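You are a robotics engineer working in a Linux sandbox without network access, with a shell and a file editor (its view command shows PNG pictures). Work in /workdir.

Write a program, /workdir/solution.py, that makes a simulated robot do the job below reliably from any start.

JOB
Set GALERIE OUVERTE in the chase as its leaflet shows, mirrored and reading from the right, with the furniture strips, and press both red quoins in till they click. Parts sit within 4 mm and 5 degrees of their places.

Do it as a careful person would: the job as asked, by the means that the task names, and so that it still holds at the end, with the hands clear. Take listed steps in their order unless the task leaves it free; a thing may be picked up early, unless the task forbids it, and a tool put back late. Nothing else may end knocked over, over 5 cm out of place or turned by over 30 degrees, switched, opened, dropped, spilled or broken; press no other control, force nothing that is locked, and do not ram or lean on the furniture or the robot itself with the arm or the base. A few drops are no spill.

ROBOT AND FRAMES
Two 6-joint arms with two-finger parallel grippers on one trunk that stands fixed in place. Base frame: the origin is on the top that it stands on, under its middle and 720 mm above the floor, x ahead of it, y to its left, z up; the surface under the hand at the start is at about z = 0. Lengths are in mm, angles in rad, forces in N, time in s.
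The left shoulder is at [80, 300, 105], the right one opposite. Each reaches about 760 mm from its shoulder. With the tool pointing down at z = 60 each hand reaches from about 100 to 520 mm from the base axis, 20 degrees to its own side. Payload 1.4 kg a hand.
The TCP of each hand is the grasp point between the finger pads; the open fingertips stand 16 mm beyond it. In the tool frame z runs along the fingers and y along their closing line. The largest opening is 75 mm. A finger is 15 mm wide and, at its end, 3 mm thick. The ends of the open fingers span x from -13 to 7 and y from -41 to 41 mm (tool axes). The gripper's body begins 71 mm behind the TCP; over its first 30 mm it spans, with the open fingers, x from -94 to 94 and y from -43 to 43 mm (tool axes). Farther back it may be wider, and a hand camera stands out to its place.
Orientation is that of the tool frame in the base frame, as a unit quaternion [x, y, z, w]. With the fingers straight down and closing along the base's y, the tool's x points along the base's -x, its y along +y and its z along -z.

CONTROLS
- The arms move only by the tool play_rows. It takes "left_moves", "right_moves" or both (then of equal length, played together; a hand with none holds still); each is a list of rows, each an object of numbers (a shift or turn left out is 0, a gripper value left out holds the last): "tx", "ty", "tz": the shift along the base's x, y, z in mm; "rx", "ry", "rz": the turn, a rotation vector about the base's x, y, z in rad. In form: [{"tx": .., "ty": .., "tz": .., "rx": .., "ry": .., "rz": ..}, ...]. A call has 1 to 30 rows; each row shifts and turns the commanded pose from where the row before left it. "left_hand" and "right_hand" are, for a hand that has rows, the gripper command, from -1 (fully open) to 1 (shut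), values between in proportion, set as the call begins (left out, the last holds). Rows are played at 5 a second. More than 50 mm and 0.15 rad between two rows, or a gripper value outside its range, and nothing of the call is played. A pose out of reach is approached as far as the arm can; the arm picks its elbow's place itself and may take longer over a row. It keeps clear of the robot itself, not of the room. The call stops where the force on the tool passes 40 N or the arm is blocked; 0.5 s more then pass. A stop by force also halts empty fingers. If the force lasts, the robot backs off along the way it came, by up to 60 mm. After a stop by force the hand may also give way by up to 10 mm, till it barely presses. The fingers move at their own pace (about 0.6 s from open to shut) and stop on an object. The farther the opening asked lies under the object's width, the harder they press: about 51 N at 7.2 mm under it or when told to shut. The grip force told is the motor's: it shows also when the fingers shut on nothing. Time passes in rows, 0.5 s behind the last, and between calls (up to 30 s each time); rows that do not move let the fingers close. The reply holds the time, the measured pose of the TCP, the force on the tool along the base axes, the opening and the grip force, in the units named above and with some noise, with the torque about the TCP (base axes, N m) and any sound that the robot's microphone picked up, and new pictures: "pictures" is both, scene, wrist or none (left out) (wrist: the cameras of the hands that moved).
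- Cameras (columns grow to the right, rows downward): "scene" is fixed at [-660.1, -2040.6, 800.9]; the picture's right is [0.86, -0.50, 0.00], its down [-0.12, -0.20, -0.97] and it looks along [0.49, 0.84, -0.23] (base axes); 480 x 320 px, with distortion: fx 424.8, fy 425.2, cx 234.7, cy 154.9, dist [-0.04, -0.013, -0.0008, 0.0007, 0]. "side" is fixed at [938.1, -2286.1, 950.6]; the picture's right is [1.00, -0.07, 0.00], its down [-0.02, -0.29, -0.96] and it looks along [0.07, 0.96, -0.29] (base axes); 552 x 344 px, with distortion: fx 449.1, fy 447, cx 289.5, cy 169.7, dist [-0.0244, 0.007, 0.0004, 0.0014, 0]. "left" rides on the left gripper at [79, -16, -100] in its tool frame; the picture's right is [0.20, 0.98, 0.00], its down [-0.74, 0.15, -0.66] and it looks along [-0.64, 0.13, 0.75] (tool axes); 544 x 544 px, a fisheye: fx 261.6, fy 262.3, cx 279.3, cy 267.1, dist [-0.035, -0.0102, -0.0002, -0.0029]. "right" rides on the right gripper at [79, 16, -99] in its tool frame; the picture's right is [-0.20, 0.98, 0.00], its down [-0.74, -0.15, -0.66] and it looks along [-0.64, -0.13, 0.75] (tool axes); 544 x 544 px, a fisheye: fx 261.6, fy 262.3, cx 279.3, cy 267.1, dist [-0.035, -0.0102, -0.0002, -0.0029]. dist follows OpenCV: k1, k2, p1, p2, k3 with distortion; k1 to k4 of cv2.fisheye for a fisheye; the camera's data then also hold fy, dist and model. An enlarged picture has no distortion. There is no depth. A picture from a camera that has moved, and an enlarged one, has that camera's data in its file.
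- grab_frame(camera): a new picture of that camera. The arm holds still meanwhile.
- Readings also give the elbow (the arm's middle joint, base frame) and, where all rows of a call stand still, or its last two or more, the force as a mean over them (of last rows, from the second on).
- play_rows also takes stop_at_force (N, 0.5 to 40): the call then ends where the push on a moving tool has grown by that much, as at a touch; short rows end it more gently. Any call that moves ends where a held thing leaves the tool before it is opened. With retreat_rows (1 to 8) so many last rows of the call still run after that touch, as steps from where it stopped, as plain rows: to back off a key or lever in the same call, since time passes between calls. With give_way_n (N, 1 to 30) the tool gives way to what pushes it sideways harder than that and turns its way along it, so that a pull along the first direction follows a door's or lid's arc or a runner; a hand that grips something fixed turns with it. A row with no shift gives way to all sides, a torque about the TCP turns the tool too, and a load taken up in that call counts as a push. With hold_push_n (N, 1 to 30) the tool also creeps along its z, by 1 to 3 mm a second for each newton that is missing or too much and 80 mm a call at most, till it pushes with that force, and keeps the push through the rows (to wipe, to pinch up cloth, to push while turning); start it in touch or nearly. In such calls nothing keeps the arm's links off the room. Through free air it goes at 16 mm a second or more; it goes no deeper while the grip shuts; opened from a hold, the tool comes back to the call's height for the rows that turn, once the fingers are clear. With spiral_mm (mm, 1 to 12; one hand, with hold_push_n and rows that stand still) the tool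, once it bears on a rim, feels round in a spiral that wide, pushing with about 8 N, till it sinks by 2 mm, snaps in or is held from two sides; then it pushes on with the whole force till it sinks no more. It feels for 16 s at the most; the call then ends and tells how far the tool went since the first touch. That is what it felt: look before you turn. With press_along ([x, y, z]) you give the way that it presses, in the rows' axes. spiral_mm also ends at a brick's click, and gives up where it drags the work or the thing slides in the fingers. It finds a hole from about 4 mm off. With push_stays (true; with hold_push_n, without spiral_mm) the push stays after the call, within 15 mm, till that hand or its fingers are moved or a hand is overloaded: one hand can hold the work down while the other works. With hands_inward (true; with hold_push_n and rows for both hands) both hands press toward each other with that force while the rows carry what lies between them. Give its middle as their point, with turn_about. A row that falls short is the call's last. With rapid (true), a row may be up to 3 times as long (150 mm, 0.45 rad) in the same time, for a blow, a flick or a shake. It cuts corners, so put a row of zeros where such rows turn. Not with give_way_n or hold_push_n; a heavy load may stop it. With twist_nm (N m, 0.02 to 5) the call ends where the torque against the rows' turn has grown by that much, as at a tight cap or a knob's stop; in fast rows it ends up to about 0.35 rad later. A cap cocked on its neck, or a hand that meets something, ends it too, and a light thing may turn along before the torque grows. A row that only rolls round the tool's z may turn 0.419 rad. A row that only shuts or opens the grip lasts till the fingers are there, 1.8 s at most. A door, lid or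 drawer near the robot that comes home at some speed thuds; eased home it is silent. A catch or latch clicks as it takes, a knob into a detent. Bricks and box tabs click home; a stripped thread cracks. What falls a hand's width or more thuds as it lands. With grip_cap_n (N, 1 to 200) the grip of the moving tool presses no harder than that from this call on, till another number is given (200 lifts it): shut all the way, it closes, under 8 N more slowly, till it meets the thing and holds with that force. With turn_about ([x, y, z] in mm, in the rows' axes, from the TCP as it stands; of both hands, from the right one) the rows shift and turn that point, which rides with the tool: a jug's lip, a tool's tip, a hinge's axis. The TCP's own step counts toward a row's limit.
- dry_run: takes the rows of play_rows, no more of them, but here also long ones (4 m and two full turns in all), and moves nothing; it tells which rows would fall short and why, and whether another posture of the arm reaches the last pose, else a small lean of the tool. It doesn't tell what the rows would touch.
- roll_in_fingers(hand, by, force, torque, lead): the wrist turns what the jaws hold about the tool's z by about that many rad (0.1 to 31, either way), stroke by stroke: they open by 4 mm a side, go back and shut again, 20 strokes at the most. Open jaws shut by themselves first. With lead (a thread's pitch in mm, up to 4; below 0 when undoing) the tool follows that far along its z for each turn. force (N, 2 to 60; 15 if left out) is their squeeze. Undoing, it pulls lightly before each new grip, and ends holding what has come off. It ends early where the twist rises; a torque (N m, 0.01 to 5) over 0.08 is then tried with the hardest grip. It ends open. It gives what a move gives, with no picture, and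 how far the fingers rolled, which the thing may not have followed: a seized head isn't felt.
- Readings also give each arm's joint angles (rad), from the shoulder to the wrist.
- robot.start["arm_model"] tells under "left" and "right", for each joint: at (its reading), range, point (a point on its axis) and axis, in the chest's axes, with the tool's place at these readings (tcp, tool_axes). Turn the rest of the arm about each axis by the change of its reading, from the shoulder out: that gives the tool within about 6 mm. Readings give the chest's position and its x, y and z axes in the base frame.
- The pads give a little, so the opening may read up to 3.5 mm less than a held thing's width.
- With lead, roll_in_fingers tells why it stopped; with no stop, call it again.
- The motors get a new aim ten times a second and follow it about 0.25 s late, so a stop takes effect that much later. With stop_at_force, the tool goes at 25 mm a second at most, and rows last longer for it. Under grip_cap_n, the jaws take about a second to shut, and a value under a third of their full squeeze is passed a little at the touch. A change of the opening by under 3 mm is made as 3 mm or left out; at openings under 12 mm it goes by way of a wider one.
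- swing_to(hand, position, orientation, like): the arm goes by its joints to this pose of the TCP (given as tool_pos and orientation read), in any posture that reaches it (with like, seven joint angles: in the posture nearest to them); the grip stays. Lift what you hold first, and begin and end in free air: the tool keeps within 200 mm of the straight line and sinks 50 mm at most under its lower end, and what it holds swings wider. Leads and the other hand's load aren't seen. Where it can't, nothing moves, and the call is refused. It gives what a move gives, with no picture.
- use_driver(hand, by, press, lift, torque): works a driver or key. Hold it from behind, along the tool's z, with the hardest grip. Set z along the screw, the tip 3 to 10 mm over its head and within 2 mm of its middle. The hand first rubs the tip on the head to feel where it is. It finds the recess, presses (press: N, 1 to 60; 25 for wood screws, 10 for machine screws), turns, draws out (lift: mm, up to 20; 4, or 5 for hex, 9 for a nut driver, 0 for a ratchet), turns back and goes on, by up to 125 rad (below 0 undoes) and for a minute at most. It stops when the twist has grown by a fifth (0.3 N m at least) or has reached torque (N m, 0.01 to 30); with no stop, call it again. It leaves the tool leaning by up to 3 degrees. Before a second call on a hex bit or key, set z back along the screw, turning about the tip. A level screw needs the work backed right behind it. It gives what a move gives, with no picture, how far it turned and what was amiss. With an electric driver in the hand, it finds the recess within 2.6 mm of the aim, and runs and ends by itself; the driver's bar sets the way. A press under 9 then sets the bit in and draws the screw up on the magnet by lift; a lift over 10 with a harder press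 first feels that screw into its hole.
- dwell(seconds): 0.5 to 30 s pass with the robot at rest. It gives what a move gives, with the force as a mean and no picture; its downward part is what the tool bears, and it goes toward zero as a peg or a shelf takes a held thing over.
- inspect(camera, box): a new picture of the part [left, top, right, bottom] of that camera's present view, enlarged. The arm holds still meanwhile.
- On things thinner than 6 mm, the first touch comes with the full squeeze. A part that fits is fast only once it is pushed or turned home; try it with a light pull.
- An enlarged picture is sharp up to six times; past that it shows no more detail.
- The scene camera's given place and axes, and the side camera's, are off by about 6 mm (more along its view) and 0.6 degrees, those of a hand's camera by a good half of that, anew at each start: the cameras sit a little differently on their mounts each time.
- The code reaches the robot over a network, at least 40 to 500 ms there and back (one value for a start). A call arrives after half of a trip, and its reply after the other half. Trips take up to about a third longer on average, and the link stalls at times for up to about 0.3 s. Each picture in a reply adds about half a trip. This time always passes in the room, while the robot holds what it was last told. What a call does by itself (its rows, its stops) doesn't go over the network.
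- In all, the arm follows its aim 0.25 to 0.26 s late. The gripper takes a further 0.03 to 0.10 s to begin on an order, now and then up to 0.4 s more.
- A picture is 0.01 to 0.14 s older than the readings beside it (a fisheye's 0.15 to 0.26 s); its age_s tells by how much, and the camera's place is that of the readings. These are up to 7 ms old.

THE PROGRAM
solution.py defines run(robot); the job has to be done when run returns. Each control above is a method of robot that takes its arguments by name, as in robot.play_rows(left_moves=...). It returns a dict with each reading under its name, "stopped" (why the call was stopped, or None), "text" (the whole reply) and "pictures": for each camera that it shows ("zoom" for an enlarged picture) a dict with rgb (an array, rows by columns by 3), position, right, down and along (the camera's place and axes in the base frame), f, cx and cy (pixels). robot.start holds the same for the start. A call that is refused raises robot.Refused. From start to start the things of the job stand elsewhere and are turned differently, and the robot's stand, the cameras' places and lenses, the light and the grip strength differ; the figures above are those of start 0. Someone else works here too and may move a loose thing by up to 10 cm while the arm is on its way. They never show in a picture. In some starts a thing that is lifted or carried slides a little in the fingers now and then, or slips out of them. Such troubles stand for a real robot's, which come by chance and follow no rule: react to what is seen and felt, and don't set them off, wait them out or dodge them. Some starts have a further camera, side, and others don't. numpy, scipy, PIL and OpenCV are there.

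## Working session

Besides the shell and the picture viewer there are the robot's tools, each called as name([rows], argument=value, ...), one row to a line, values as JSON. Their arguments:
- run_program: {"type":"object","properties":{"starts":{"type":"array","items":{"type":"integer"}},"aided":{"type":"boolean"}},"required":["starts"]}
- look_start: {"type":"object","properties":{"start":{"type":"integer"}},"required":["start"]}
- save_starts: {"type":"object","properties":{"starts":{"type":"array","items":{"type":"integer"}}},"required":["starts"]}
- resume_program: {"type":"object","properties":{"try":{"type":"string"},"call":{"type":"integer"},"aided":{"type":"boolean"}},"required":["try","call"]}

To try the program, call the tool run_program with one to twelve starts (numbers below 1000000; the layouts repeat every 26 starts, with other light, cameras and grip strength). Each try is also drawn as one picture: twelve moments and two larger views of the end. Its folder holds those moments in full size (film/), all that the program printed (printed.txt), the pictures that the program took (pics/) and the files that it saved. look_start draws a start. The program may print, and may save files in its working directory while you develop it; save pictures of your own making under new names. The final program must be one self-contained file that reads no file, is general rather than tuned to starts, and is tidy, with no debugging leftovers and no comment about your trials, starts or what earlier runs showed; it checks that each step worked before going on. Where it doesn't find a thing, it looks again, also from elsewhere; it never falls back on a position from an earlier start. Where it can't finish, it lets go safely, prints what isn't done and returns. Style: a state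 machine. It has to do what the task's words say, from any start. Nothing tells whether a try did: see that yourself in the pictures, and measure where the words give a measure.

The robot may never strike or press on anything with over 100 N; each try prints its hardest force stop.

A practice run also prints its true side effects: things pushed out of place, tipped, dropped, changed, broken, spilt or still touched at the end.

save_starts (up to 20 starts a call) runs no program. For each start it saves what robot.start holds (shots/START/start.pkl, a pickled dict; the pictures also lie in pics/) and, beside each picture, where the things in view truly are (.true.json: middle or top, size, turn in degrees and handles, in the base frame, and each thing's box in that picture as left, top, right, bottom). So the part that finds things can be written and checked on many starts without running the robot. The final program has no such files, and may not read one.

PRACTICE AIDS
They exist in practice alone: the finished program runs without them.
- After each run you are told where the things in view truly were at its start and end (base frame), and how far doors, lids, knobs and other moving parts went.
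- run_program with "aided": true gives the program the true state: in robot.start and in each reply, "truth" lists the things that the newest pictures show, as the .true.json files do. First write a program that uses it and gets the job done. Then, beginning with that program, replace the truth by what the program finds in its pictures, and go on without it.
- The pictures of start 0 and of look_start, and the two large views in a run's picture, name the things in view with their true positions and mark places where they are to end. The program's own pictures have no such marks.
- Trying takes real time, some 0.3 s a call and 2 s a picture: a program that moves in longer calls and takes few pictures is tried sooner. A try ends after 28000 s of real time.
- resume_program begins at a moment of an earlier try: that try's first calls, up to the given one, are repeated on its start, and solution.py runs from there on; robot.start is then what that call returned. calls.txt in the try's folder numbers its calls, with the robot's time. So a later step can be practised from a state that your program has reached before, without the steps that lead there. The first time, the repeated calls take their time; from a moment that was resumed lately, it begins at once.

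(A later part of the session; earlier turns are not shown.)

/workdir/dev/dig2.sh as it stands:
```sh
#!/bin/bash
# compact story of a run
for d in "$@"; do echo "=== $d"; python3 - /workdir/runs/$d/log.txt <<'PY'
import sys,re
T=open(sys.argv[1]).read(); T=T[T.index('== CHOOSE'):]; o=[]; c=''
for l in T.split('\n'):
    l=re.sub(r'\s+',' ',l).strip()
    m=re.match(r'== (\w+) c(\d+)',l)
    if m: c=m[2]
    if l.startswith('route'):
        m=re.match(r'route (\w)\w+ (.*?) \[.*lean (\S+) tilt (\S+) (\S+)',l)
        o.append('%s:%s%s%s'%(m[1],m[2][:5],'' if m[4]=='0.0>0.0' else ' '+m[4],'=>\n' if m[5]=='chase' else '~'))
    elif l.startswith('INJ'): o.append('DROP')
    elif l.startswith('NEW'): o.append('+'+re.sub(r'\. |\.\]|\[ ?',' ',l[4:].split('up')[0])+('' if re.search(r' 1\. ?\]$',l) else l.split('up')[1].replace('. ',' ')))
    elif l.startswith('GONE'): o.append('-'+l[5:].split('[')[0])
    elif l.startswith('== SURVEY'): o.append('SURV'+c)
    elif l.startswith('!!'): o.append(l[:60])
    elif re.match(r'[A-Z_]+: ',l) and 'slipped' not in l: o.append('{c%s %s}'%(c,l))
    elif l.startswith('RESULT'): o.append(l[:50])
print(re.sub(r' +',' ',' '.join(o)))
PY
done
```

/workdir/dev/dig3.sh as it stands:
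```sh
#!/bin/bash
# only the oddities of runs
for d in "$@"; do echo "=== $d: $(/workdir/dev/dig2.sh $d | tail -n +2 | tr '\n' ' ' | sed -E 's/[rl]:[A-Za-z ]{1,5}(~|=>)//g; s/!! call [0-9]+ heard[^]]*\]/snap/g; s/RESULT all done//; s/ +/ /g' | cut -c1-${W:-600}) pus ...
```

run_program(starts=[52012,52013,52014,52015,52016,52017,52018,52019,52020,52021,52022,52023])

```text
start 52012: the program ran to its end; ended at 1404 s after 727 calls; force stops 0; side effects: none; picture: runs/033_start52012/film.png
truly, at the start (base frame, mm): iron chase middle [276.0, -151.0, 20.0], turned -92.0 degrees; letter g block middle [208.0, -379.0, 24.0], turned -95.0 degrees; letter a block middle [308.0, 213.0, 24.0], turned -92.0 degrees; letter l block middle [288.0, -382.0, 24.0], turned -89.0 degrees; letter e block middle [368.0, -384.0, 24.0], turned -93.0 degrees; letter r block middle [228.0, 216.0, 24.0], turned -90.0 degrees; letter i block middle [206.0, -439.0, 24.0], turned -94.0 degrees; letter e block middle [390.0, 275.0, 24.0], turned -91.0 degrees; long furniture strip middle [417.0, 54.0, 20.0], turned -92.0 degrees; letter o block middle [290.0, -322.0, 24.0], turned -94.0 degrees; letter u block middle [387.0, 210.0, 24.0], turned -91.0 degrees; letter v block middle [230.0, 281.0, 24.0], turned -95.0 degrees; letter e block middle [310.0, 278.0, 24.0], turned -92.0 degrees; letter r block middle [370.0, -324.0, 24.0], turned -89.0 degrees; letter t block middle [210.0, -319.0, 24.0], turned -93.0 degrees; letter e block middle [286.0, -442.0, 24.0], turned -90.0 degrees
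truly, at the end (base frame, mm): iron chase middle [276.0, -152.0, 20.0], turned -92.0 degrees; letter g block middle [322.0, -223.0, 27.0], turned -92.0 degrees; letter a block middle [323.0, -191.0, 27.0], turned -92.0 degrees; letter l block middle [324.0, -162.0, 27.0], turned -92.0 degrees; letter e block middle [325.0, -137.0, 27.0], turned -92.0 degrees; letter r block middle [266.0, -114.0, 27.0], turned -92.0 degrees; letter i block middle [326.0, -86.0, 27.0], turned -92.0 degrees; letter e block middle [268.0, -63.0, 27.0], turned -92.0 degrees; long furniture strip middle [236.0, -142.0, 23.0], turned -92.0 degrees; letter o block middle [263.0, -223.0, 27.0], turned -92.0 degrees; letter u block middle [263.0, -196.0, 27.0], turned -92.0 degrees; letter v block middle [264.0, -167.0, 27.0], turned -92.0 degrees; letter e block middle [265.0, -140.0, 27.0], turned -92.0 degrees; letter r block middle [325.0, -110.0, 27.0], turned -92.0 degrees; letter t block middle [267.0, -87.0, 27.0], turned -92.0 degrees; letter e block middle [327.0, -66.0, 27.0], turned -92.0 degrees
all done t 1404

start 52013: the program ran to its end; ended at 1028 s after 666 calls; force stops 0; side effects: none; picture: runs/033_start52013/film.png
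truly, at the start (base frame, mm): iron chase middle [297.0, -119.0, 20.0], turned -88.0 degrees; letter g block middle [243.0, -351.0, 24.0], turned -91.0 degrees; letter a block middle [306.0, 246.0, 24.0], turned -88.0 degrees; letter l block middle [323.0, -349.0, 24.0], turned -85.0 degrees; letter e block middle [403.0, -346.0, 24.0], turned -89.0 degrees; letter r block middle [226.0, 244.0, 24.0], turned -86.0 degrees; letter i block middle [245.0, -411.0, 24.0], turned -90.0 degrees; letter e block middle [384.0, 313.0, 24.0], turned -87.0 degrees; long furniture strip middle [425.0, 94.0, 20.0], turned -88.0 degrees; letter o block middle [321.0, -289.0, 24.0], turned -90.0 degrees; letter u block middle [386.0, 248.0, 24.0], turned -87.0 degrees; letter v block middle [224.0, 309.0, 24.0], turned -91.0 degrees; letter e block middle [304.0, 311.0, 24.0], turned -88.0 degrees; letter r block middle [401.0, -287.0, 24.0], turned -85.0 degrees; letter t block middle [241.0, -291.0, 24.0], turned -89.0 degrees; letter e block middle [325.0, -409.0, 24.0], turned -86.0 degrees
truly, at the end (base frame, mm): iron chase middle [298.0, -119.0, 20.0], turned -89.0 degrees; letter g block middle [347.0, -188.0, 27.0], turned -89.0 degrees; letter a block middle [347.0, -156.0, 27.0], turned -89.0 degrees; letter l block middle [346.0, -126.0, 27.0], turned -89.0 degrees; letter e block middle [346.0, -102.0, 27.0], turned -89.0 degrees; letter r block middle [286.0, -81.0, 27.0], turned -89.0 degrees; letter i block middle [344.0, -51.0, 27.0], turned -89.0 degrees; letter e block middle [285.0, -31.0, 27.0], turned -89.0 degrees; long furniture strip middle [257.0, -112.0, 23.0], turned -89.0 degrees; letter o block middle [288.0, -191.0, 27.0], turned -89.0 degrees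; letter u block middle [288.0, -164.0, 27.0], turned -89.0 degrees; letter v block middle [287.0, -135.0, 27.0], turned -89.0 degrees; letter e block middle [286.0, -108.0, 27.0], turned -89.0 degrees; letter r block middle [345.0, -75.0, 27.0], turned -89.0 degrees; letter t block middle [285.0, -55.0, 27.0], turned -89.0 degrees; letter e block middle [344.0, -30.0, 27.0], turned -89.0 degrees
all done t 1028

start 52014: the program ran to its end; ended at 1262 s after 666 calls; force stops 0; side effects: none; picture: runs/033_start52014/film.png
truly, at the start (base frame, mm): iron chase middle [291.0, -143.0, 20.0], turned -90.0 degrees; letter g block middle [232.0, -373.0, 24.0], turned -93.0 degrees; letter a block middle [309.0, 222.0, 24.0], turned -90.0 degrees; letter l block middle [312.0, -373.0, 24.0], turned -87.0 degrees; letter e block middle [392.0, -372.0, 24.0], turned -91.0 degrees; letter r block middle [229.0, 222.0, 24.0], turned -88.0 degrees; letter i block middle [232.0, -433.0, 24.0], turned -92.0 degrees; letter e block middle [389.0, 288.0, 24.0], turned -89.0 degrees; long furniture strip middle [425.0, 68.0, 20.0], turned -90.0 degrees; letter o block middle [311.0, -313.0, 24.0], turned -92.0 degrees; letter u block middle [389.0, 223.0, 24.0], turned -89.0 degrees; letter v block middle [229.0, 287.0, 24.0], turned -93.0 degrees; letter e block middle [309.0, 287.0, 24.0], turned -90.0 degrees; letter r block middle [391.0, -312.0, 24.0], turned -87.0 degrees; letter t block middle [231.0, -313.0, 24.0], turned -91.0 degrees; letter e block middle [312.0, -433.0, 24.0], turned -88.0 degrees
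truly, at the end (base frame, mm): iron chase middle [291.0, -143.0, 20.0], turned -90.0 degrees; letter g block middle [339.0, -212.0, 27.0], turned -90.0 degrees; letter a block middle [339.0, -180.0, 27.0], turned -90.0 degrees; letter l block middle [339.0, -151.0, 27.0], turned -90.0 degrees; letter e block middle [339.0, -126.0, 27.0], turned -90.0 degrees; letter r block middle [279.0, -105.0, 27.0], turned -90.0 degrees; letter i block middle [338.0, -76.0, 27.0], turned -90.0 degrees; letter e block middle [279.0, -55.0, 27.0], turned -90.0 degrees; long furniture strip middle [250.0, -135.0, 23.0], turned -90.0 degrees; letter o block middle [280.0, -214.0, 27.0], turned -90.0 degrees; letter u block middle [280.0, -187.0, 27.0], turned -90.0 degrees; letter v block middle [280.0, -159.0, 27.0], turned -90.0 degrees; letter e block middle [280.0, -132.0, 27.0], turned -90.0 degrees; letter r block middle [339.0, -99.0, 27.0], turned -90.0 degrees; letter t block middle [279.0, -79.0, 27.0], turned -90.0 degrees; letter e block middle [338.0, -55.0, 27.0], turned -90.0 degrees
all done t 1262

start 52015: the program ran to its end; ended at 1090 s after 672 calls; force stops 0; side effects: none; picture: runs/033_start52015/film.png
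truly, at the start (base frame, mm): iron chase middle [293.0, -127.0, 20.0], turned -91.0 degrees; letter g block middle [230.0, -356.0, 24.0], turned -94.0 degrees; letter a block middle [317.0, 238.0, 24.0], turned -91.0 degrees; letter l block middle [310.0, -357.0, 24.0], turned -88.0 degrees; letter e block middle [390.0, -358.0, 24.0], turned -92.0 degrees; letter r block middle [237.0, 239.0, 24.0], turned -89.0 degrees; letter i block middle [229.0, -416.0, 24.0], turned -93.0 degrees; letter e block middle [398.0, 302.0, 24.0], turned -90.0 degrees; long furniture strip middle [430.0, 82.0, 20.0], turned -91.0 degrees; letter o block middle [311.0, -297.0, 24.0], turned -93.0 degrees; letter u block middle [397.0, 237.0, 24.0], turned -90.0 degrees; letter v block middle [238.0, 304.0, 24.0], turned -94.0 degrees; letter e block middle [318.0, 303.0, 24.0], turned -91.0 degrees; letter r block middle [391.0, -298.0, 24.0], turned -88.0 degrees; letter t block middle [231.0, -296.0, 24.0], turned -92.0 degrees; letter e block middle [309.0, -417.0, 24.0], turned -89.0 degrees
truly, at the end (base frame, mm): iron chase middle [293.0, -127.0, 20.0], turned -91.0 degrees; letter g block middle [340.0, -197.0, 27.0], turned -91.0 degrees; letter a block middle [341.0, -165.0, 27.0], turned -91.0 degrees; letter l block middle [341.0, -136.0, 27.0], turned -91.0 degrees; letter e block middle [342.0, -111.0, 27.0], turned -91.0 degrees; letter r block middle [283.0, -89.0, 27.0], turned -91.0 degrees; letter i block middle [342.0, -60.0, 27.0], turned -91.0 degrees; letter e block middle [283.0, -39.0, 27.0], turned -91.0 degrees; long furniture strip middle [253.0, -118.0, 23.0], turned -91.0 degrees; letter o block middle [281.0, -198.0, 27.0], turned -91.0 degrees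; letter u block middle [282.0, -171.0, 27.0], turned -91.0 degrees; letter v block middle [282.0, -143.0, 27.0], turned -91.0 degrees; letter e block middle [282.0, -116.0, 27.0], turned -91.0 degrees; letter r block middle [342.0, -84.0, 27.0], turned -91.0 degrees; letter t block middle [283.0, -63.0, 27.0], turned -91.0 degrees; letter e block middle [342.0, -39.0, 27.0], turned -91.0 degrees
all done t 1090

start 52016: the program ran to its end; ended at 1211 s after 651 calls; force stops 0; side effects: none; picture: runs/033_start52016/film.png
truly, at the start (base frame, mm): iron chase middle [288.0, -153.0, 20.0], turned -89.0 degrees; letter g block middle [234.0, -384.0, 24.0], turned -92.0 degrees; letter a block middle [300.0, 213.0, 24.0], turned -89.0 degrees; letter l block middle [314.0, -382.0, 24.0], turned -86.0 degrees; letter e block middle [394.0, -380.0, 24.0], turned -90.0 degrees; letter r block middle [220.0, 211.0, 24.0], turned -87.0 degrees; letter i block middle [235.0, -444.0, 24.0], turned -91.0 degrees; letter e block middle [378.0, 280.0, 24.0], turned -88.0 degrees; long furniture strip middle [419.0, 60.0, 20.0], turned -89.0 degrees; letter o block middle [312.0, -322.0, 24.0], turned -91.0 degrees; letter u block middle [380.0, 215.0, 24.0], turned -88.0 degrees; letter v block middle [219.0, 276.0, 24.0], turned -92.0 degrees; letter e block middle [299.0, 278.0, 24.0], turned -89.0 degrees; letter r block middle [392.0, -320.0, 24.0], turned -86.0 degrees; letter t block middle [232.0, -324.0, 24.0], turned -90.0 degrees; letter e block middle [315.0, -442.0, 24.0], turned -87.0 degrees
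truly, at the end (base frame, mm): iron chase middle [289.0, -153.0, 20.0], turned -89.0 degrees; letter g block middle [339.0, -221.0, 27.0], turned -89.0 degrees; letter a block middle [338.0, -189.0, 27.0], turned -89.0 degrees; letter l block middle [337.0, -160.0, 27.0], turned -89.0 degrees; letter e block middle [337.0, -135.0, 27.0], turned -89.0 degrees; letter r block middle [277.0, -116.0, 27.0], turned -89.0 degrees; letter i block middle [336.0, -85.0, 27.0], turned -89.0 degrees; letter e block middle [276.0, -66.0, 27.0], turned -89.0 degrees; long furniture strip middle [248.0, -146.0, 23.0], turned -89.0 degrees; letter o block middle [280.0, -225.0, 27.0], turned -89.0 degrees; letter u block middle [279.0, -198.0, 27.0], turned -89.0 degrees; letter v block middle [278.0, -169.0, 27.0], turned -89.0 degrees; letter e block middle [278.0, -142.0, 27.0], turned -89.0 degrees; letter r block middle [336.0, -108.0, 27.0], turned -89.0 degrees; letter t block middle [277.0, -89.0, 27.0], turned -89.0 degrees; letter e block middle [335.0, -64.0, 27.0], turned -89.0 degrees
all done t 1211

start 52017: the program ran to its end; ended at 1020 s after 669 calls; force stops 0; side effects: none; picture: runs/033_start52017/film.png
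truly, at the start (base frame, mm): iron chase middle [294.0, -155.0, 20.0], turned -91.0 degrees; letter g block middle [232.0, -384.0, 24.0], turned -94.0 degrees; letter a block middle [318.0, 210.0, 24.0], turned -91.0 degrees; letter l block middle [312.0, -385.0, 24.0], turned -88.0 degrees; letter e block middle [392.0, -386.0, 24.0], turned -92.0 degrees; letter r block middle [238.0, 211.0, 24.0], turned -89.0 degrees; letter i block middle [231.0, -444.0, 24.0], turned -93.0 degrees; letter e block middle [399.0, 274.0, 24.0], turned -90.0 degrees; long furniture strip middle [432.0, 54.0, 20.0], turned -91.0 degrees; letter o block middle [312.0, -325.0, 24.0], turned -93.0 degrees; letter u block middle [398.0, 209.0, 24.0], turned -90.0 degrees; letter v block middle [239.0, 276.0, 24.0], turned -94.0 degrees; letter e block middle [319.0, 275.0, 24.0], turned -91.0 degrees; letter r block middle [392.0, -326.0, 24.0], turned -88.0 degrees; letter t block middle [232.0, -324.0, 24.0], turned -92.0 degrees; letter e block middle [311.0, -445.0, 24.0], turned -89.0 degrees
truly, at the end (base frame, mm): iron chase middle [295.0, -155.0, 20.0], turned -91.0 degrees; letter g block middle [342.0, -225.0, 27.0], turned -91.0 degrees; letter a block middle [342.0, -193.0, 27.0], turned -91.0 degrees; letter l block middle [343.0, -164.0, 27.0], turned -91.0 degrees; letter e block middle [343.0, -139.0, 27.0], turned -91.0 degrees; letter r block middle [284.0, -117.0, 27.0], turned -91.0 degrees; letter i block middle [344.0, -89.0, 27.0], turned -91.0 degrees; letter e block middle [285.0, -67.0, 27.0], turned -91.0 degrees; long furniture strip middle [254.0, -146.0, 23.0], turned -91.0 degrees; letter o block middle [283.0, -226.0, 27.0], turned -91.0 degrees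; letter u block middle [283.0, -199.0, 27.0], turned -91.0 degrees; letter v block middle [283.0, -171.0, 27.0], turned -91.0 degrees; letter e block middle [284.0, -144.0, 27.0], turned -91.0 degrees; letter r block middle [343.0, -112.0, 27.0], turned -91.0 degrees; letter t block middle [284.0, -91.0, 27.0], turned -91.0 degrees; letter e block middle [344.0, -68.0, 27.0], turned -91.0 degrees
all done t 1020

start 52018: the program ran to its end; ended at 970 s after 633 calls; force stops 0; side effects: none; picture: runs/033_start52018/film.png
truly, at the start (base frame, mm): iron chase middle [286.0, -113.0, 20.0], turned -88.0 degrees; letter g block middle [235.0, -346.0, 24.0], turned -91.0 degrees; letter a block middle [293.0, 252.0, 24.0], turned -88.0 degrees; letter l block middle [315.0, -343.0, 24.0], turned -85.0 degrees; letter e block middle [395.0, -340.0, 24.0], turned -89.0 degrees; letter r block middle [213.0, 249.0, 24.0], turned -86.0 degrees; letter i block middle [237.0, -406.0, 24.0], turned -90.0 degrees; letter e block middle [370.0, 320.0, 24.0], turned -87.0 degrees; long furniture strip middle [413.0, 101.0, 20.0], turned -88.0 degrees; letter o block middle [313.0, -283.0, 24.0], turned -90.0 degrees; letter u block middle [373.0, 255.0, 24.0], turned -87.0 degrees; letter v block middle [210.0, 314.0, 24.0], turned -91.0 degrees; letter e block middle [290.0, 317.0, 24.0], turned -88.0 degrees; letter r block middle [393.0, -280.0, 24.0], turned -85.0 degrees; letter t block middle [233.0, -286.0, 24.0], turned -89.0 degrees; letter e block middle [317.0, -403.0, 24.0], turned -86.0 degrees
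truly, at the end (base frame, mm): iron chase middle [288.0, -114.0, 20.0], turned -88.0 degrees; letter g block middle [338.0, -182.0, 27.0], turned -88.0 degrees; letter a block middle [337.0, -150.0, 27.0], turned -88.0 degrees; letter l block middle [336.0, -121.0, 27.0], turned -88.0 degrees; letter e block middle [335.0, -96.0, 27.0], turned -88.0 degrees; letter r block middle [275.0, -77.0, 27.0], turned -88.0 degrees; letter i block middle [333.0, -46.0, 27.0], turned -88.0 degrees; letter e block middle [273.0, -27.0, 27.0], turned -88.0 degrees; long furniture strip middle [246.0, -108.0, 23.0], turned -88.0 degrees; letter o block middle [279.0, -186.0, 27.0], turned -88.0 degrees; letter u block middle [278.0, -159.0, 27.0], turned -88.0 degrees; letter v block middle [277.0, -131.0, 27.0], turned -88.0 degrees; letter e block middle [276.0, -104.0, 27.0], turned -88.0 degrees; letter r block middle [334.0, -69.0, 27.0], turned -88.0 degrees; letter t block middle [274.0, -51.0, 27.0], turned -88.0 degrees; letter e block middle [332.0, -25.0, 27.0], turned -88.0 degrees
all done t 970

start 52019: the program ran to its end; ended at 1002 s after 643 calls; force stops 0; side effects: none; picture: runs/033_start52019/film.png
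truly, at the start (base frame, mm): iron chase middle [282.0, -143.0, 20.0], turned -91.0 degrees; letter g block middle [217.0, -372.0, 24.0], turned -94.0 degrees; letter a block middle [309.0, 222.0, 24.0], turned -91.0 degrees; letter l block middle [297.0, -373.0, 24.0], turned -88.0 degrees; letter e block middle [377.0, -375.0, 24.0], turned -92.0 degrees; letter r block middle [229.0, 223.0, 24.0], turned -89.0 degrees; letter i block middle [216.0, -432.0, 24.0], turned -93.0 degrees; letter e block middle [390.0, 285.0, 24.0], turned -90.0 degrees; long furniture strip middle [421.0, 64.0, 20.0], turned -91.0 degrees; letter o block middle [299.0, -313.0, 24.0], turned -93.0 degrees; letter u block middle [389.0, 220.0, 24.0], turned -90.0 degrees; letter v block middle [230.0, 288.0, 24.0], turned -94.0 degrees; letter e block middle [310.0, 287.0, 24.0], turned -91.0 degrees; letter r block middle [379.0, -315.0, 24.0], turned -88.0 degrees; letter t block middle [219.0, -312.0, 24.0], turned -92.0 degrees; letter e block middle [296.0, -433.0, 24.0], turned -89.0 degrees
truly, at the end (base frame, mm): iron chase middle [283.0, -143.0, 20.0], turned -91.0 degrees; letter g block middle [330.0, -214.0, 27.0], turned -91.0 degrees; letter a block middle [331.0, -182.0, 27.0], turned -91.0 degrees; letter l block middle [331.0, -153.0, 27.0], turned -91.0 degrees; letter e block middle [332.0, -128.0, 27.0], turned -91.0 degrees; letter r block middle [273.0, -105.0, 27.0], turned -91.0 degrees; letter i block middle [333.0, -77.0, 27.0], turned -91.0 degrees; letter e block middle [274.0, -55.0, 27.0], turned -91.0 degrees; long furniture strip middle [243.0, -134.0, 23.0], turned -91.0 degrees; letter o block middle [271.0, -215.0, 27.0], turned -91.0 degrees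; letter u block middle [271.0, -188.0, 27.0], turned -91.0 degrees; letter v block middle [272.0, -159.0, 27.0], turned -91.0 degrees; letter e block middle [272.0, -132.0, 27.0], turned -91.0 degrees; letter r block middle [332.0, -101.0, 27.0], turned -91.0 degrees; letter t block middle [274.0, -79.0, 27.0], turned -91.0 degrees; letter e block middle [333.0, -56.0, 27.0], turned -91.0 degrees
all done t 1002

start 52020: the program ran to its end; ended at 1087 s after 678 calls; force stops 0; side effects: none; picture: runs/033_start52020/film.png
truly, at the start (base frame, mm): iron chase middle [287.0, -115.0, 20.0], turned -91.0 degrees; letter g block middle [223.0, -343.0, 24.0], turned -94.0 degrees; letter a block middle [314.0, 250.0, 24.0], turned -91.0 degrees; letter l block middle [303.0, -345.0, 24.0], turned -88.0 degrees; letter e block middle [383.0, -346.0, 24.0], turned -92.0 degrees; letter r block middle [234.0, 252.0, 24.0], turned -89.0 degrees; letter i block middle [221.0, -403.0, 24.0], turned -93.0 degrees; letter e block middle [396.0, 313.0, 24.0], turned -90.0 degrees; long furniture strip middle [426.0, 93.0, 20.0], turned -91.0 degrees; letter o block middle [304.0, -285.0, 24.0], turned -93.0 degrees; letter u block middle [394.0, 248.0, 24.0], turned -90.0 degrees; letter v block middle [236.0, 317.0, 24.0], turned -94.0 degrees; letter e block middle [316.0, 315.0, 24.0], turned -91.0 degrees; letter r block middle [384.0, -286.0, 24.0], turned -88.0 degrees; letter t block middle [224.0, -283.0, 24.0], turned -92.0 degrees; letter e block middle [301.0, -405.0, 24.0], turned -89.0 degrees
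truly, at the end (base frame, mm): iron chase middle [288.0, -115.0, 20.0], turned -91.0 degrees; letter g block middle [334.0, -186.0, 27.0], turned -91.0 degrees; letter a block middle [335.0, -154.0, 27.0], turned -91.0 degrees; letter l block middle [335.0, -124.0, 27.0], turned -91.0 degrees; letter e block middle [336.0, -100.0, 27.0], turned -91.0 degrees; letter r block middle [277.0, -78.0, 27.0], turned -91.0 degrees; letter i block middle [337.0, -49.0, 27.0], turned -91.0 degrees; letter e block middle [278.0, -28.0, 27.0], turned -91.0 degrees; long furniture strip middle [247.0, -106.0, 23.0], turned -91.0 degrees; letter o block middle [275.0, -187.0, 27.0], turned -91.0 degrees; letter u block middle [276.0, -160.0, 27.0], turned -91.0 degrees; letter v block middle [276.0, -131.0, 27.0], turned -91.0 degrees; letter e block middle [277.0, -104.0, 27.0], turned -91.0 degrees; letter r block middle [336.0, -73.0, 27.0], turned -91.0 degrees; letter t block middle [277.0, -51.0, 27.0], turned -91.0 degrees; letter e block middle [337.0, -28.0, 27.0], turned -91.0 degrees
all done t 1087

start 52021: the program ran to its end; ended at 1133 s after 678 calls; force stops 0; side effects: none; picture: runs/033_start52021/film.png
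truly, at the start (base frame, mm): iron chase middle [282.0, -156.0, 20.0], turned -90.0 degrees; letter g block middle [221.0, -385.0, 24.0], turned -93.0 degrees; letter a block middle [305.0, 209.0, 24.0], turned -90.0 degrees; letter l block middle [301.0, -386.0, 24.0], turned -87.0 degrees; letter e block middle [381.0, -386.0, 24.0], turned -91.0 degrees; letter r block middle [225.0, 210.0, 24.0], turned -88.0 degrees; letter i block middle [221.0, -445.0, 24.0], turned -92.0 degrees; letter e block middle [385.0, 274.0, 24.0], turned -89.0 degrees; long furniture strip middle [419.0, 53.0, 20.0], turned -90.0 degrees; letter o block middle [301.0, -326.0, 24.0], turned -92.0 degrees; letter u block middle [385.0, 209.0, 24.0], turned -89.0 degrees; letter v block middle [225.0, 275.0, 24.0], turned -93.0 degrees; letter e block middle [305.0, 274.0, 24.0], turned -90.0 degrees; letter r block middle [381.0, -326.0, 24.0], turned -87.0 degrees; letter t block middle [221.0, -325.0, 24.0], turned -91.0 degrees; letter e block middle [301.0, -446.0, 24.0], turned -88.0 degrees
truly, at the end (base frame, mm): iron chase middle [284.0, -156.0, 20.0], turned -90.0 degrees; letter g block middle [331.0, -226.0, 27.0], turned -90.0 degrees; letter a block middle [331.0, -194.0, 27.0], turned -90.0 degrees; letter l block middle [332.0, -165.0, 27.0], turned -90.0 degrees; letter e block middle [332.0, -140.0, 27.0], turned -90.0 degrees; letter r block middle [273.0, -118.0, 27.0], turned -90.0 degrees; letter i block middle [332.0, -89.0, 27.0], turned -90.0 degrees; letter e block middle [273.0, -68.0, 27.0], turned -90.0 degrees; long furniture strip middle [243.0, -148.0, 23.0], turned -90.0 degrees; letter o block middle [272.0, -228.0, 27.0], turned -90.0 degrees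; letter u block middle [272.0, -201.0, 27.0], turned -90.0 degrees; letter v block middle [272.0, -172.0, 27.0], turned -90.0 degrees; letter e block middle [272.0, -145.0, 27.0], turned -90.0 degrees; letter r block middle [332.0, -113.0, 27.0], turned -90.0 degrees; letter t block middle [273.0, -92.0, 27.0], turned -90.0 degrees; letter e block middle [332.0, -68.0, 27.0], turned -90.0 degrees
all done t 1133

start 52022: the program ran to its end; ended at 2430 s after 1384 calls; force stops 0; side effects: none; picture: runs/033_start52022/film.png
truly, at the start (base frame, mm): iron chase middle [273.0, -146.0, 20.0], turned -91.0 degrees; letter g block middle [207.0, -374.0, 24.0], turned -94.0 degrees; letter a block middle [302.0, 219.0, 24.0], turned -91.0 degrees; letter l block middle [287.0, -376.0, 24.0], turned -88.0 degrees; letter e block middle [367.0, -378.0, 24.0], turned -92.0 degrees; letter r block middle [222.0, 221.0, 24.0], turned -89.0 degrees; letter i block middle [206.0, -434.0, 24.0], turned -93.0 degrees; letter e block middle [384.0, 282.0, 24.0], turned -90.0 degrees; long furniture strip middle [413.0, 61.0, 20.0], turned -91.0 degrees; letter o block middle [289.0, -316.0, 24.0], turned -93.0 degrees; letter u block middle [382.0, 217.0, 24.0], turned -90.0 degrees; letter v block middle [224.0, 286.0, 24.0], turned -94.0 degrees; letter e block middle [304.0, 284.0, 24.0], turned -91.0 degrees; letter r block middle [369.0, -318.0, 24.0], turned -88.0 degrees; letter t block middle [209.0, -314.0, 24.0], turned -92.0 degrees; letter e block middle [286.0, -436.0, 24.0], turned -89.0 degrees
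truly, at the end (base frame, mm): iron chase middle [277.0, -145.0, 20.0], turned -92.0 degrees; letter g block middle [323.0, -216.0, 27.0], turned -92.0 degrees; letter a block middle [324.0, -184.0, 27.0], turned -92.0 degrees; letter l block middle [325.0, -155.0, 27.0], turned -92.0 degrees; letter e block middle [326.0, -130.0, 27.0], turned -92.0 degrees; letter r block middle [267.0, -106.0, 27.0], turned -92.0 degrees; letter i block middle [327.0, -80.0, 27.0], turned -92.0 degrees; letter e block middle [269.0, -56.0, 27.0], turned -92.0 degrees; long furniture strip middle [237.0, -134.0, 23.0], turned -92.0 degrees; letter o block middle [263.0, -216.0, 27.0], turned -92.0 degrees; letter u block middle [264.0, -189.0, 27.0], turned -92.0 degrees; letter v block middle [265.0, -160.0, 27.0], turned -92.0 degrees; letter e block middle [266.0, -133.0, 27.0], turned -92.0 degrees; letter r block middle [327.0, -103.0, 27.0], turned -92.0 degrees; letter t block middle [268.0, -80.0, 27.0], turned -92.0 degrees; letter e block middle [328.0, -59.0, 27.0], turned -92.0 degrees
all done t 2430

start 52023: the program ran to its end; ended at 1211 s after 616 calls; force stops 0; side effects: none; picture: runs/033_start52023/film.png
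truly, at the start (base frame, mm): iron chase middle [278.0, -140.0, 20.0], turned -90.0 degrees; letter g block middle [217.0, -370.0, 24.0], turned -93.0 degrees; letter a block middle [298.0, 225.0, 24.0], turned -90.0 degrees; letter l block middle [297.0, -370.0, 24.0], turned -87.0 degrees; letter e block middle [377.0, -370.0, 24.0], turned -91.0 degrees; letter r block middle [218.0, 225.0, 24.0], turned -88.0 degrees; letter i block middle [217.0, -430.0, 24.0], turned -92.0 degrees; letter e block middle [379.0, 290.0, 24.0], turned -89.0 degrees; long furniture strip middle [413.0, 70.0, 20.0], turned -90.0 degrees; letter o block middle [297.0, -310.0, 24.0], turned -92.0 degrees; letter u block middle [378.0, 225.0, 24.0], turned -89.0 degrees; letter v block middle [219.0, 290.0, 24.0], turned -93.0 degrees; letter e block middle [299.0, 290.0, 24.0], turned -90.0 degrees; letter r block middle [377.0, -310.0, 24.0], turned -87.0 degrees; letter t block middle [217.0, -310.0, 24.0], turned -91.0 degrees; letter e block middle [297.0, -430.0, 24.0], turned -88.0 degrees
truly, at the end (base frame, mm): iron chase middle [278.0, -140.0, 20.0], turned -90.0 degrees; letter g block middle [326.0, -210.0, 27.0], turned -90.0 degrees; letter a block middle [326.0, -178.0, 27.0], turned -90.0 degrees; letter l block middle [326.0, -149.0, 27.0], turned -90.0 degrees; letter e block middle [326.0, -124.0, 27.0], turned -90.0 degrees; letter r block middle [267.0, -102.0, 27.0], turned -90.0 degrees; letter i block middle [326.0, -73.0, 27.0], turned -90.0 degrees; letter e block middle [267.0, -53.0, 27.0], turned -90.0 degrees; long furniture strip middle [238.0, -132.0, 23.0], turned -90.0 degrees; letter o block middle [267.0, -212.0, 27.0], turned -90.0 degrees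; letter u block middle [267.0, -185.0, 27.0], turned -90.0 degrees; letter v block middle [267.0, -156.0, 27.0], turned -90.0 degrees; letter e block middle [267.0, -129.0, 27.0], turned -90.0 degrees; letter r block middle [326.0, -97.0, 27.0], turned -90.0 degrees; letter t block middle [267.0, -76.0, 27.0], turned -90.0 degrees; letter e block middle [327.0, -52.0, 27.0], turned -90.0 degrees
all done t 1211
```

```bash
cd /workdir; W=500 dev/dig3.sh $(cd runs; ls -d 033_*); dev/dig2.sh 033_start52022 | cut -c1-900
```

```text
=== 033_start52012:  SURV38 +quoin 444 -324 21 -2 +V 254 261 25 -8 SURV80 +R 230 218 23 0 l:V 0.1>0.0~ !! call 603 play_rows STOPPED stopped in row 6 (right hand): +quoin 422 -325 25 177 [-1 -0 -0.2] r:quoin 1.8>1.6~ !! call 614 play_rows STOPPED stopped in row 7 (right hand): +quoin 374 -319 21 59 [-1 0 0.] r:quoin 1.6>1.6~ +quoin 306 -381 21 -135 [-1 0 -0.] r:quoin 1.6>0.3~ snap snap t 1404  pushes 17
=== 033_start52013: SURV22 +R 403 -293 23 4 +quoin 474 -291 21 2 +short strip 474 208 20 2 snap snap t 1028  pushes 19
=== 033_start52014: SURV22 +quoin 468 -310 21 0 +short strip 477 190 20 0 +T 248 -282 23 7 -T !! call 269 play_rows STOPPED stopped in row 7 (right hand): SURV273 +long strip 429 -161 20 0 snap snap t 1262  pushes 17
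=== 033_start52015: SURV21 +quoin 463 -301 21 -1 +L 287 -340 24 -1 -L +short strip 485 199 20 -1 {c67 CHECK: the short strip doesn't show clearly} !! call 615 play_rows STOPPED stopped in row 5 (right hand): +quoin 461 -392 21 -1 snap snap t 1090  pushes 18
=== 033_start52016: SURV22 +quoin 466 -319 21 1 +short strip 466 181 20 2 snap snap t 1211  pushes 18
=== 033_start52017: SURV22 +quoin 460 -329 21 -1 +short strip 482 171 20 -1 snap snap t 1020  pushes 20
=== 033_start52018: SURV21 +quoin 464 -282 21 1 +short strip 462 217 20 2 snap snap t 970  pushes 17
=== 033_start52019: SURV22 +quoin 446 -317 21 -2 +short strip 474 181 20 -2 snap snap t 1002  pushes 17
=== 033_start52020: SURV22 +quoin 456 -294 21 -2 +short strip 480 205 20 -1 -A {c120 PICK: the A is not where it was} +A 304 63 23 -47 snap snap t 1087  pushes 18
=== 033_start52021: SURV22 +quoin 454 -325 21 -1 +short strip 471 175 20 -0 -short strip {c50 PICK: the short strip is not where it was} SURV57 +short strip 356 38 20 -42 snap snap t 1133  pushes 17
=== 033_start52022: l:short 0.1>0.0~ +A 294 189 30 -1 +short strip 459 148 21 -1 -short strip -A -V {c22 PICK: the short strip is not where it was} +V 350 282 24 12 +short strip 467 177 20 1 -A -short strip SURV26 +quoin 455 -306 21 1 +T 217 -321 23 0 +E 277 289 31 -1 +O 366 224 24 2 +A 278 222 31 2 -V +E 367 261 31 1 +U 367 193 31 2 +short strip 467 148 21 -1 -short strip -E -O -A +short strip 466 176 20 0 -short strip -U +A 370 200 25 -179 +short strip 467 147 21 -1 -E -short strip {c44 PICK: the short strip is n pushes 28
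=== 033_start52023:  SURV35 +quoin 451 -310 21 -0 snap snap t 1211  pushes 17
=== 033_start52022
l:short 0.1>0.0~ +A 294 189 30 -1 +short strip 459 148 21 -1 -short strip -A -V {c22 PICK: the short strip is not where it was} +V 350 282 24 12 +short strip 467 177 20 1 -A -short strip SURV26 +quoin 455 -306 21 1 +T 217 -321 23 0 +E 277 289 31 -1 +O 366 224 24 2 +A 278 222 31 2 -V +E 367 261 31 1 +U 367 193 31 2 +short strip 467 148 21 -1 -short strip -E -O -A +short strip 466 176 20 0 -short strip -U l:short~ +A 370 200 25 -179 +short strip 467 147 21 -1 -E -short strip {c44 PICK: the short strip is not where it was} +A 284 202 25 -1 +short strip 470 169 20 -2 -short strip SURV49 +E 289 291 25 -3 +U 370 222 31 1 +A 290 223 25 1 +R 203 223 31 2 +E 375 269 25 -1 +U 372 201 31 1 -E -U -A +long strip 413 48 20 0 -long strip +A 278 229 31 1 -U l:short~ +A 301 197 31 -2 +short strip 469 149 27 -3 -short strip -A {c67 PICK: the short strip is not where it was} SURV72 +G 221 -373 25 -3 +E 287
 {c197 PICK: the short strip is not where it was} {c201 RECOVER: the hand has not got to its goal} +short strip 324 69 20 -46 r:short=>
 r:G 0.2>0.0=>
 !! call 260 play_rows STOPPED stopped in row 6 (right hand): +G 220 -365 23 13 r:G=>
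 !! call 267 play_rows STOPPED None ["right hand out of reach {c264 PICK: the hand has not got to its goal} +G 221 -366 23 14 r:G=>
 !! call 271 play_rows STOPPED None ["right hand out of reach !! call 274 play_rows STOPPED None ["right hand out of reach {c270 PICK: the hand has not got to its goal} +G 221 -367 23 14 r:G~ r:G=>
 l:A~ r:A=>
 r:L=>
 r:E=>
 r:R=>
 r:I~ r:I=>
 r:E=>
 r:long =>
 -quoin SURV515 +quoin 458 -308 21 -0 r:O=>
 l:U~ r:U=>
 l:V~ r:V=>
 {c616 PICK: the V is not where it was} r:V=>
 {c627 SET: the V has slid in the fingers} r:V=>
 l:E~ r:E=>
 l:R~ r:R=>
 r:T=>
 l:E~ r:E=>
 l:long ~ !! call 818 play_rows STOPPED None ['left hand out of reach, {c814 PICK: the hand has not got to its goal} SURV821 +long strip 420 71 20 0 l:long ~ !! call 835 play_rows STOPPED None ['left hand out of reach, {c830 PICK: the hand has not got to its goal} SURV838 +long strip 420 72 20 0 l:long ~ {c853 PUT_ASIDE: the place on the board won't do} l:long ~ r:long =>
 r:quoin=>
 {c912 SET: the quoin doesn't go in} !! call 931 play_rows STOPPED None ["right hand out of reach {c926 PUT_ASIDE: the hand has not got to its goal} {c963 CHECK: the short strip doesn't show clearly} {c967 CHECK: the short strip doesn't show clearly} r:quoin=>
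 r:quoin=>
 r:quoin=>
 r:quoin=>
 r:quoin=>
 r:quoin=>
 r:quoin=>
 r:quoin=>
 r:quoin=>
 r:quoin=>
 r:quoin=>
 r:quoin=>
 !! call 1361 heard: snap [-0.7, 2.1, 20.1] !! call 1377 heard: snap [0.3, 1.0, 23.3] RESULT all done t 2430
```

```bash
cd /workdir; head -60 runs/033_start52022/log.txt | cut -c1-190; ls runs/033_start52022 | head -30 | tr '\n' ' '
```

```text
== FIND_BOARD c0 t0 
    travel c1(1) r err [-1.6  1.7  0.1  0.2  0.8 -0.1] aim-rd [ 1.1 -1.2 -0.1] F [2.5 1.  0.6] w 74.9
    travel c3(1) l err [ 1.4 -1.6 -0.3 -0.3  0.3 -0. ] aim-rd [-1.   1.1  0.2] F [ 2.3 -1.7  0.3] w 74.9
== SURVEY c4 t4 
    travel c5(1) l err [-0.6  0.2 -0.2 -0.4 -0.5  0.4] aim-rd [ 0.5 -0.1  0.2] F [-0.9  0.2 -0.4] w 74.9
    travel c6(1) r err [-1.4  1.3 -0.9  0.2  0.   0.1] aim-rd [ 1.  -1.   0.7] F [-2.5  0.  -0.7] w 74.9
  look c7 n 141 0.74 innov [ 5.7  0.4 -2.9  0.8 -0.6  0.1] 18.2s low: []
     NEW quoin [ 457. -397.   21.] 1 up [0. 0. 1.]
     NEW E [ 299. -430.   23.] 3 up [-0. -0.  1.]
     NEW E [ 380. -371.   23.] 1 up [0. 0. 1.]
     NEW O [ 295. -317.   23.] 1 up [-0. -0.  1.]
     NEW I [ 223. -431.   23.] -1 up [ 0. -0.  1.]
     NEW L [ 297. -374.   23.] 5 up [-0.  0.  1.]
     NEW chase [ 264. -149.   27.] 5 up [-0.   0.1  1. ]
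    travel c8(1) r err [ 1.4 -1.2  0.6  0.5 -1.   0.3] aim-rd [-0.9  0.9 -0.5] F [-2.2 -0.7 -0.8] w 74.9
  look c9 n 684 0.77 innov [-4.1  1.4 17.5  1.9 -1.1 -0.1] 4.7s low: ['E 75 0.36', 'L 95 0.41']
    travel c10(1) r err [ 0.3 -1.2  1.7  0.1 -0.4 -0.2] aim-rd [-0.2  1.1 -1.6] F [0.  0.2 0.9] w 74.9
  look c11 n 810 0.78 innov [-3.4  0.9  8.8 -1.6  0.2  0.1] 8.0s low: ['E 63 0.54']
     NEW long strip [ 409. -138.   20.] 2 up [0. 0. 1.]
     NEW R [ 378. -312.   25.] 8 up [0.1 0.  1. ]
    travel c12(1) r err [-0.2 -1.3 -1.2 -0.9  0.3 -0.1] aim-rd [0.3 1.3 1.1] F [ 2.3 -0.4  0.2] w 74.9
  look c13 n 1344 0.77 innov [ 4.7 -2.2 -5.7 -2.4  0.7 -0.4] 4.1s low: ['board 98 0.41']
     NEW long strip [395.  79.  28.] 3 up [0. 0. 1.]
    travel c14(1) r err [ 0.1  1.7 -0.2  0.1  0.3 -0.1] aim-rd [-0.2 -1.5  0.6] F [2.1 1.1 0.1] w 74.9
    travel c15(1) l err [-3.   0.8 -2.2  0.2  0.7 -0.4] aim-rd [ 2.4 -0.7  1.7] F [-2.8  2.3 -2.3] w 74.9
  look c16 n 541 0.66 innov [-32.3  -6.4  16.    0.1   1.9   1.3] 9.4s low: ['board 104 0.34', 'long strip 109 0.52']
     NEW E [277. 291.  25.] -1 up [ 0.1 -0.   1. ]
     NEW A [276. 223.  25.] 2 up [-0.1 -0.   1. ]
     NEW A [192. 291.  25.] 179 up [0.  0.1 1. ]
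    travel c17(1) l err [ 0.7  1.  -0.9  0.1 -0.1 -0. ] aim-rd [ 0.5  0.4 -0.2] F [-2.8 -0.6 -0.6] w 74.9
  look c18 n 560 0.41 innov [-21.9   0.8  -2.2   2.1  -6.1   0.7] 8.1s low: ['long strip 34 0.38', 'long strip 276 0.45', 'E 65 0.20', 'A 71 0.15']
     NEW short strip [462. 161.  20.] 1 up [0. 0. 1.]
     NEW E [356. 257.  31.] 1 up [ 0.2 -0.   1. ]
     NEW U [357. 189.  31.] 3 up [0.2 0.  1. ]
     GONE E [279. 291.  14.] [65.85  0.2   0.05]
     GONE A [275. 223.  14.] [71.36  0.15  0.1 ]
    travel c19(1) l err [ 4.2  3.3 -1.8  0.3 -1.4  0.1] aim-rd [-1.  -2.3 -1.3] F [-3.6  1.9 -1.5] w 74.9
  look c20 n 942 0.51 innov [ 37.6  10.6 -23.1   2.7  -4.6   2.1] 4.8s low: ['long strip 149 0.22', 'long strip 295 0.46', 'short strip 182 0.39']
     NEW short strip [459. 180.  21.] 2 up [0.1 0.  1. ]
     NEW long strip [404.  32.  21.] 2 up [0.1 0.  1. ]
     GONE long strip [ 409. -138.   12.] [149.94   0.22   0.04]
     GONE long strip [395.  80.  20.] [295.25   0.46   0.1 ]
     GONE short strip [462. 161.  12.] [182.89   0.39   0.37]
    travel c21(1) l err [ 2.3  2.9 -3.6  0.8  0.7  0.2] aim-rd [-1.6 -1.4  2.4] F [ 3.5 -2.3  0.4] w 74.9
  look c22 n 943 0.50 innov [6.1 6.9 8.5 0.5 3.3 2.5] 6.5s low: ['board 155 0.36', 'E 94 0.31', 'U 100 0.00']
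     NEW long strip [ 411. -166.   20.] 2 up [ 0. -0.  1.]
     NEW A [259. 252.  25.] 6 up [0.1 0.1 1. ]
     NEW V [348. 262.  24.] 8 up [0. 0. 1.]
     GONE E [358. 257.  19.] [94.78  0.31  0.26]
     GONE U [360. 188.  19.] [100.55   0.     0.  ]
== CHOOSE c22 t83 
   route left short strip [460. 180.] toolyaw 92 open 39 lean 0.00 tilt 0.1>0.0 ('aside', array([299.,  60.]), 135) 0.6s
== PICK c22 t83 ('short strip', 0)
    travel c23(1) l err [-1.3 -1.3  2.6 -0.1 -0.2  0.1] aim-rd [ 0.7  1.7 -2.5] F [-2.2  0.6 -0.1] w 39.0
  look c24 n 560 0.35 innov [  8.  -14.3  12.4  -0.7  -6.1  -4.1] 7.2s low: ['board 90 0.22', 'A 61 0.06', 'short strip 108 0.50', 'A 88 0.03', 'V 44 0.00']
     unsure short strip [108.01   0.5    0.08] [-1.3 -0.1  0.  -0.  -0.  -2.6]
     NEW A [294. 189.  30.] -1 up [0.1 0.1 1. ]
     NEW short strip [459. 148.  21.] -1 up [ 0.1 -0.2  1. ]
     GONE short strip [458. 180.  14.] [108.01   0.5    0.08]
     GONE A [260. 253.  14.] [88.79  0.03  0.03]
calls.txt ck022_CHOOSE.pkl ck024_RECOVER.pkl ck026_CHOOSE.pkl ck044_CHOOSE.pkl ck046_RECOVER.pkl ck049_CHOOSE.pkl ck067_CHOOSE.pkl ck069_RECOVER.pkl ck072_CHOOSE.pkl ck090_CHOOSE.pkl ck1003_SET.pkl ck1018_CHECK.pkl ck1019_CHOOSE.pkl ck1024_SET.pkl ck1048_CHECK.pkl ck1049_CHOOSE.pkl ck1056_SET.pkl ck1075_CHECK.pkl ck1076_CHOOSE.pkl ck1086_SET.pkl ck108_CHOOSE.pkl ck1106_CHECK.pkl ck1107_CHOOSE.pkl ck110_RECOVER.pkl ck1117_SET.pkl ck1136_CHECK.pkl ck1137_CHOOSE.pkl ck113_CHOOSE.pkl ck1147_SET.pkl 
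```

```bash
cd /workdir/dev; sed -n 13,33p dbg.py; grep 'look c' ../runs/033_start52022/log.txt | awk '{print $2,$4,$5}' | tr '\n' ';' | cut -c1-2500
```

```text
def draw(v,things,s=2,wanted=None,mask=True):
    im=cv2.resize(v.picture['rgb'],None,fx=s,fy=s,interpolation=cv2.INTER_CUBIC).copy()
    if mask:
        cs,_=cv2.findContours(cv2.resize(v.clear,None,fx=s,fy=s,interpolation=cv2.INTER_NEAREST),cv2.RETR_LIST,cv2.CHAIN_APPROX_NONE)
        cv2.drawContours(im,cs,-1,(0,120,255),1)
    o,_,P,px,n,ch,w=expected_edges(v,things,wanted or things)
    if len(o):
        pl,me=find_edges(v,px,n,ch,2)
        ok=((np.abs(pl)<1)&(me>0.15)).any(1)
        for u,k in zip(px,ok):
            c=np.round((u+0.5)*s-0.5).astype(int); im[c[1]:c[1]+2,c[0]:c[0]+2]=(0,255,0) if k else (255,0,255)
    return im[::-1,::-1]
def mont(I,c,o='/tmp/m.png',s=1):
    I=[cv2.resize(i,None,fx=s,fy=s,interpolation=cv2.INTER_AREA) for i in I]; I+=[I[0]*0]*(-len(I)%c)
    cv2.imwrite(o,np.vstack([np.hstack(I[i:i+c]) for i in range(0,len(I),c)])[...,::-1])
def rect(v,z,x0,x1,y0,y1,s):
    xs=np.arange(x1,x0,-1/s); ys=np.arange(y1,y0,-1/s); X,Y=np.meshgrid(xs,ys,indexing='ij')
    uv=v.project(np.c_[X.ravel(),Y.ravel(),np.full(X.size,z)]).astype(np.float32).reshape(*X.shape,2)
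    return cv2.remap(v.picture['rgb'],uv[...,0],uv[...,1],cv2.INTER_CUBIC)
D=np.radians
START0=[('G',229,-344,-3),('A',307,251,0),('L',309,-344,3),('E',389,-344,-1),('R',227,251,2),('I',229,-404,-2),('E',387,316,1),('O',308,-284,-2),('U',387,251,1),('V',227,316,-3),('E',307,316,0),('R',388,-284,3),('T',228,-284,-1),('E',309,-404,2),('long strip',423,96,0),('long strip',423,-134,0),('short strip',473,216,0),('chase',288,-114,0),('quoin',459,-284,0),('quoin',459,-374,0)]
c7 141 0.74;c9 684 0.77;c11 810 0.78;c13 1344 0.77;c16 541 0.66;c18 560 0.41;c20 942 0.51;c22 943 0.50;c24 560 0.35;c26 428 0.30;c29 1296 0.82;c31 1087 0.73;c33 1527 0.70;c35 1703 0.72;c38 814 0.63;c40 746 0.45;c42 1029 0.64;c44 1254 0.59;c46 450 0.47;c49 564 0.49;c52 1401 0.82;c54 1126 0.76;c56 1512 0.73;c58 1693 0.74;c61 640 0.75;c63 824 0.47;c65 1079 0.64;c67 1236 0.62;c69 535 0.43;c72 575 0.55;c75 1416 0.84;c77 1119 0.80;c79 1517 0.74;c81 1756 0.76;c84 814 0.53;c86 854 0.50;c88 897 0.78;c90 1161 0.70;c93 929 0.61;c95 1021 0.75;c97 1192 0.78;c99 1509 0.73;c102 849 0.54;c104 961 0.71;c106 1154 0.76;c108 1370 0.70;c110 717 0.31;c113 743 0.45;c116 1524 0.82;c118 1108 0.82;c120 1459 0.85;c122 1753 0.77;c125 777 0.66;c127 835 0.84;c129 776 0.26;c131 616 0.51;c134 1514 0.84;c136 1113 0.85;c138 1469 0.86;c140 1778 0.80;c143 1014 0.65;c145 734 0.38;c154 453 0.46;c157 1441 0.83;c159 1134 0.85;c161 1460 0.86;c163 1825 0.75;c166 819 0.76;c168 777 0.71;c170 786 0.58;c179 603 0.78;c181 787 0.80;c193 648 0.79;c201 907 0.79;c204 959 0.88;c206 979 0.87;c213 1600 0.75;c220 1575 0.74;c230 1715 0.79;c240 1713 0.79;c246 1677 0.74;c254 1693 0.79;c256 1106 0.73;c262 1035 0.75;c264 1874 0.79;c266 1183 0.81;c270 1195 0.81;c273 1188 0.83;c276 1331 0.77;c278 909 0.79;c285 967 0.79;c290 1141 0.82;c297 1134 0.80;c303 1081 0.82;c310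 1240 0.82;c313 713 0.76;c320 730 0.84;c333 956 0.88;c339 1160 0.80;c345 1061 0.77;c352 1180 0.82;c354 1010 0.77;c361 1195 0.87;c367 1107 0.86;c374 1209 0.91;c376 873 0.75;c382 1194 0.83;c390 1133 0.83;c397 1299 0.89;c399 1078 0.75;c406 1069 0.85;c414 1085 0.84;c421 1266 0.90;c423 419 0.62;c430 631 0.71;c440 739 0.78;c447 950 0.90;c455 1070 0.90;c462 1197 0.90;c464 545 0.60;c471 971 0.91;c479 1037 0.88;c486 1177 0.92;c488 1072 0.77;c499 971 0.83;c508 996 0.87;c515 1119 0.85;c517 1040 0.82;c519 800 0.79;c526 957 0.84;c536 933 0.88;c543 1427 0.77;c550 987 0.81;c553 555 0.71;c560 882 0.79;c571 1065 0.84;c578 943 0.85;c589 1016 0.84;c595 1508 0.80;c602 1070 0.79;c605 512 0.84;c612 879 0.39;c620 940 0.85;c622 1133 0.91;c624 986 0.79;c631 1133 0.87;c634 695 0.80;c645 1998 0.83;c647 843 0.76;c654 1089 0.85;c661 1147 0.86;c668 1372 0.87;c675 1611 0.80;c678 437 0.74;c685 837 0.79;c692 1028 0.83;c698 1277 0.88;c704 1246 0.86;c711 1524 0.88;c714 329 0.72;c720 885 0.74;c728 922 0.82;c734 1429 0.89;c741 1345 0.90;c748 1587 0.85;c750 649 0.82;c757 1451 0.91;c764 1384 0.89;c771 1591 0.85;c774 206 0.83;c781 801 0.75;c788 989 0.81;c794 1380 0.91;c807 1403 0.90;c814 1508 
```

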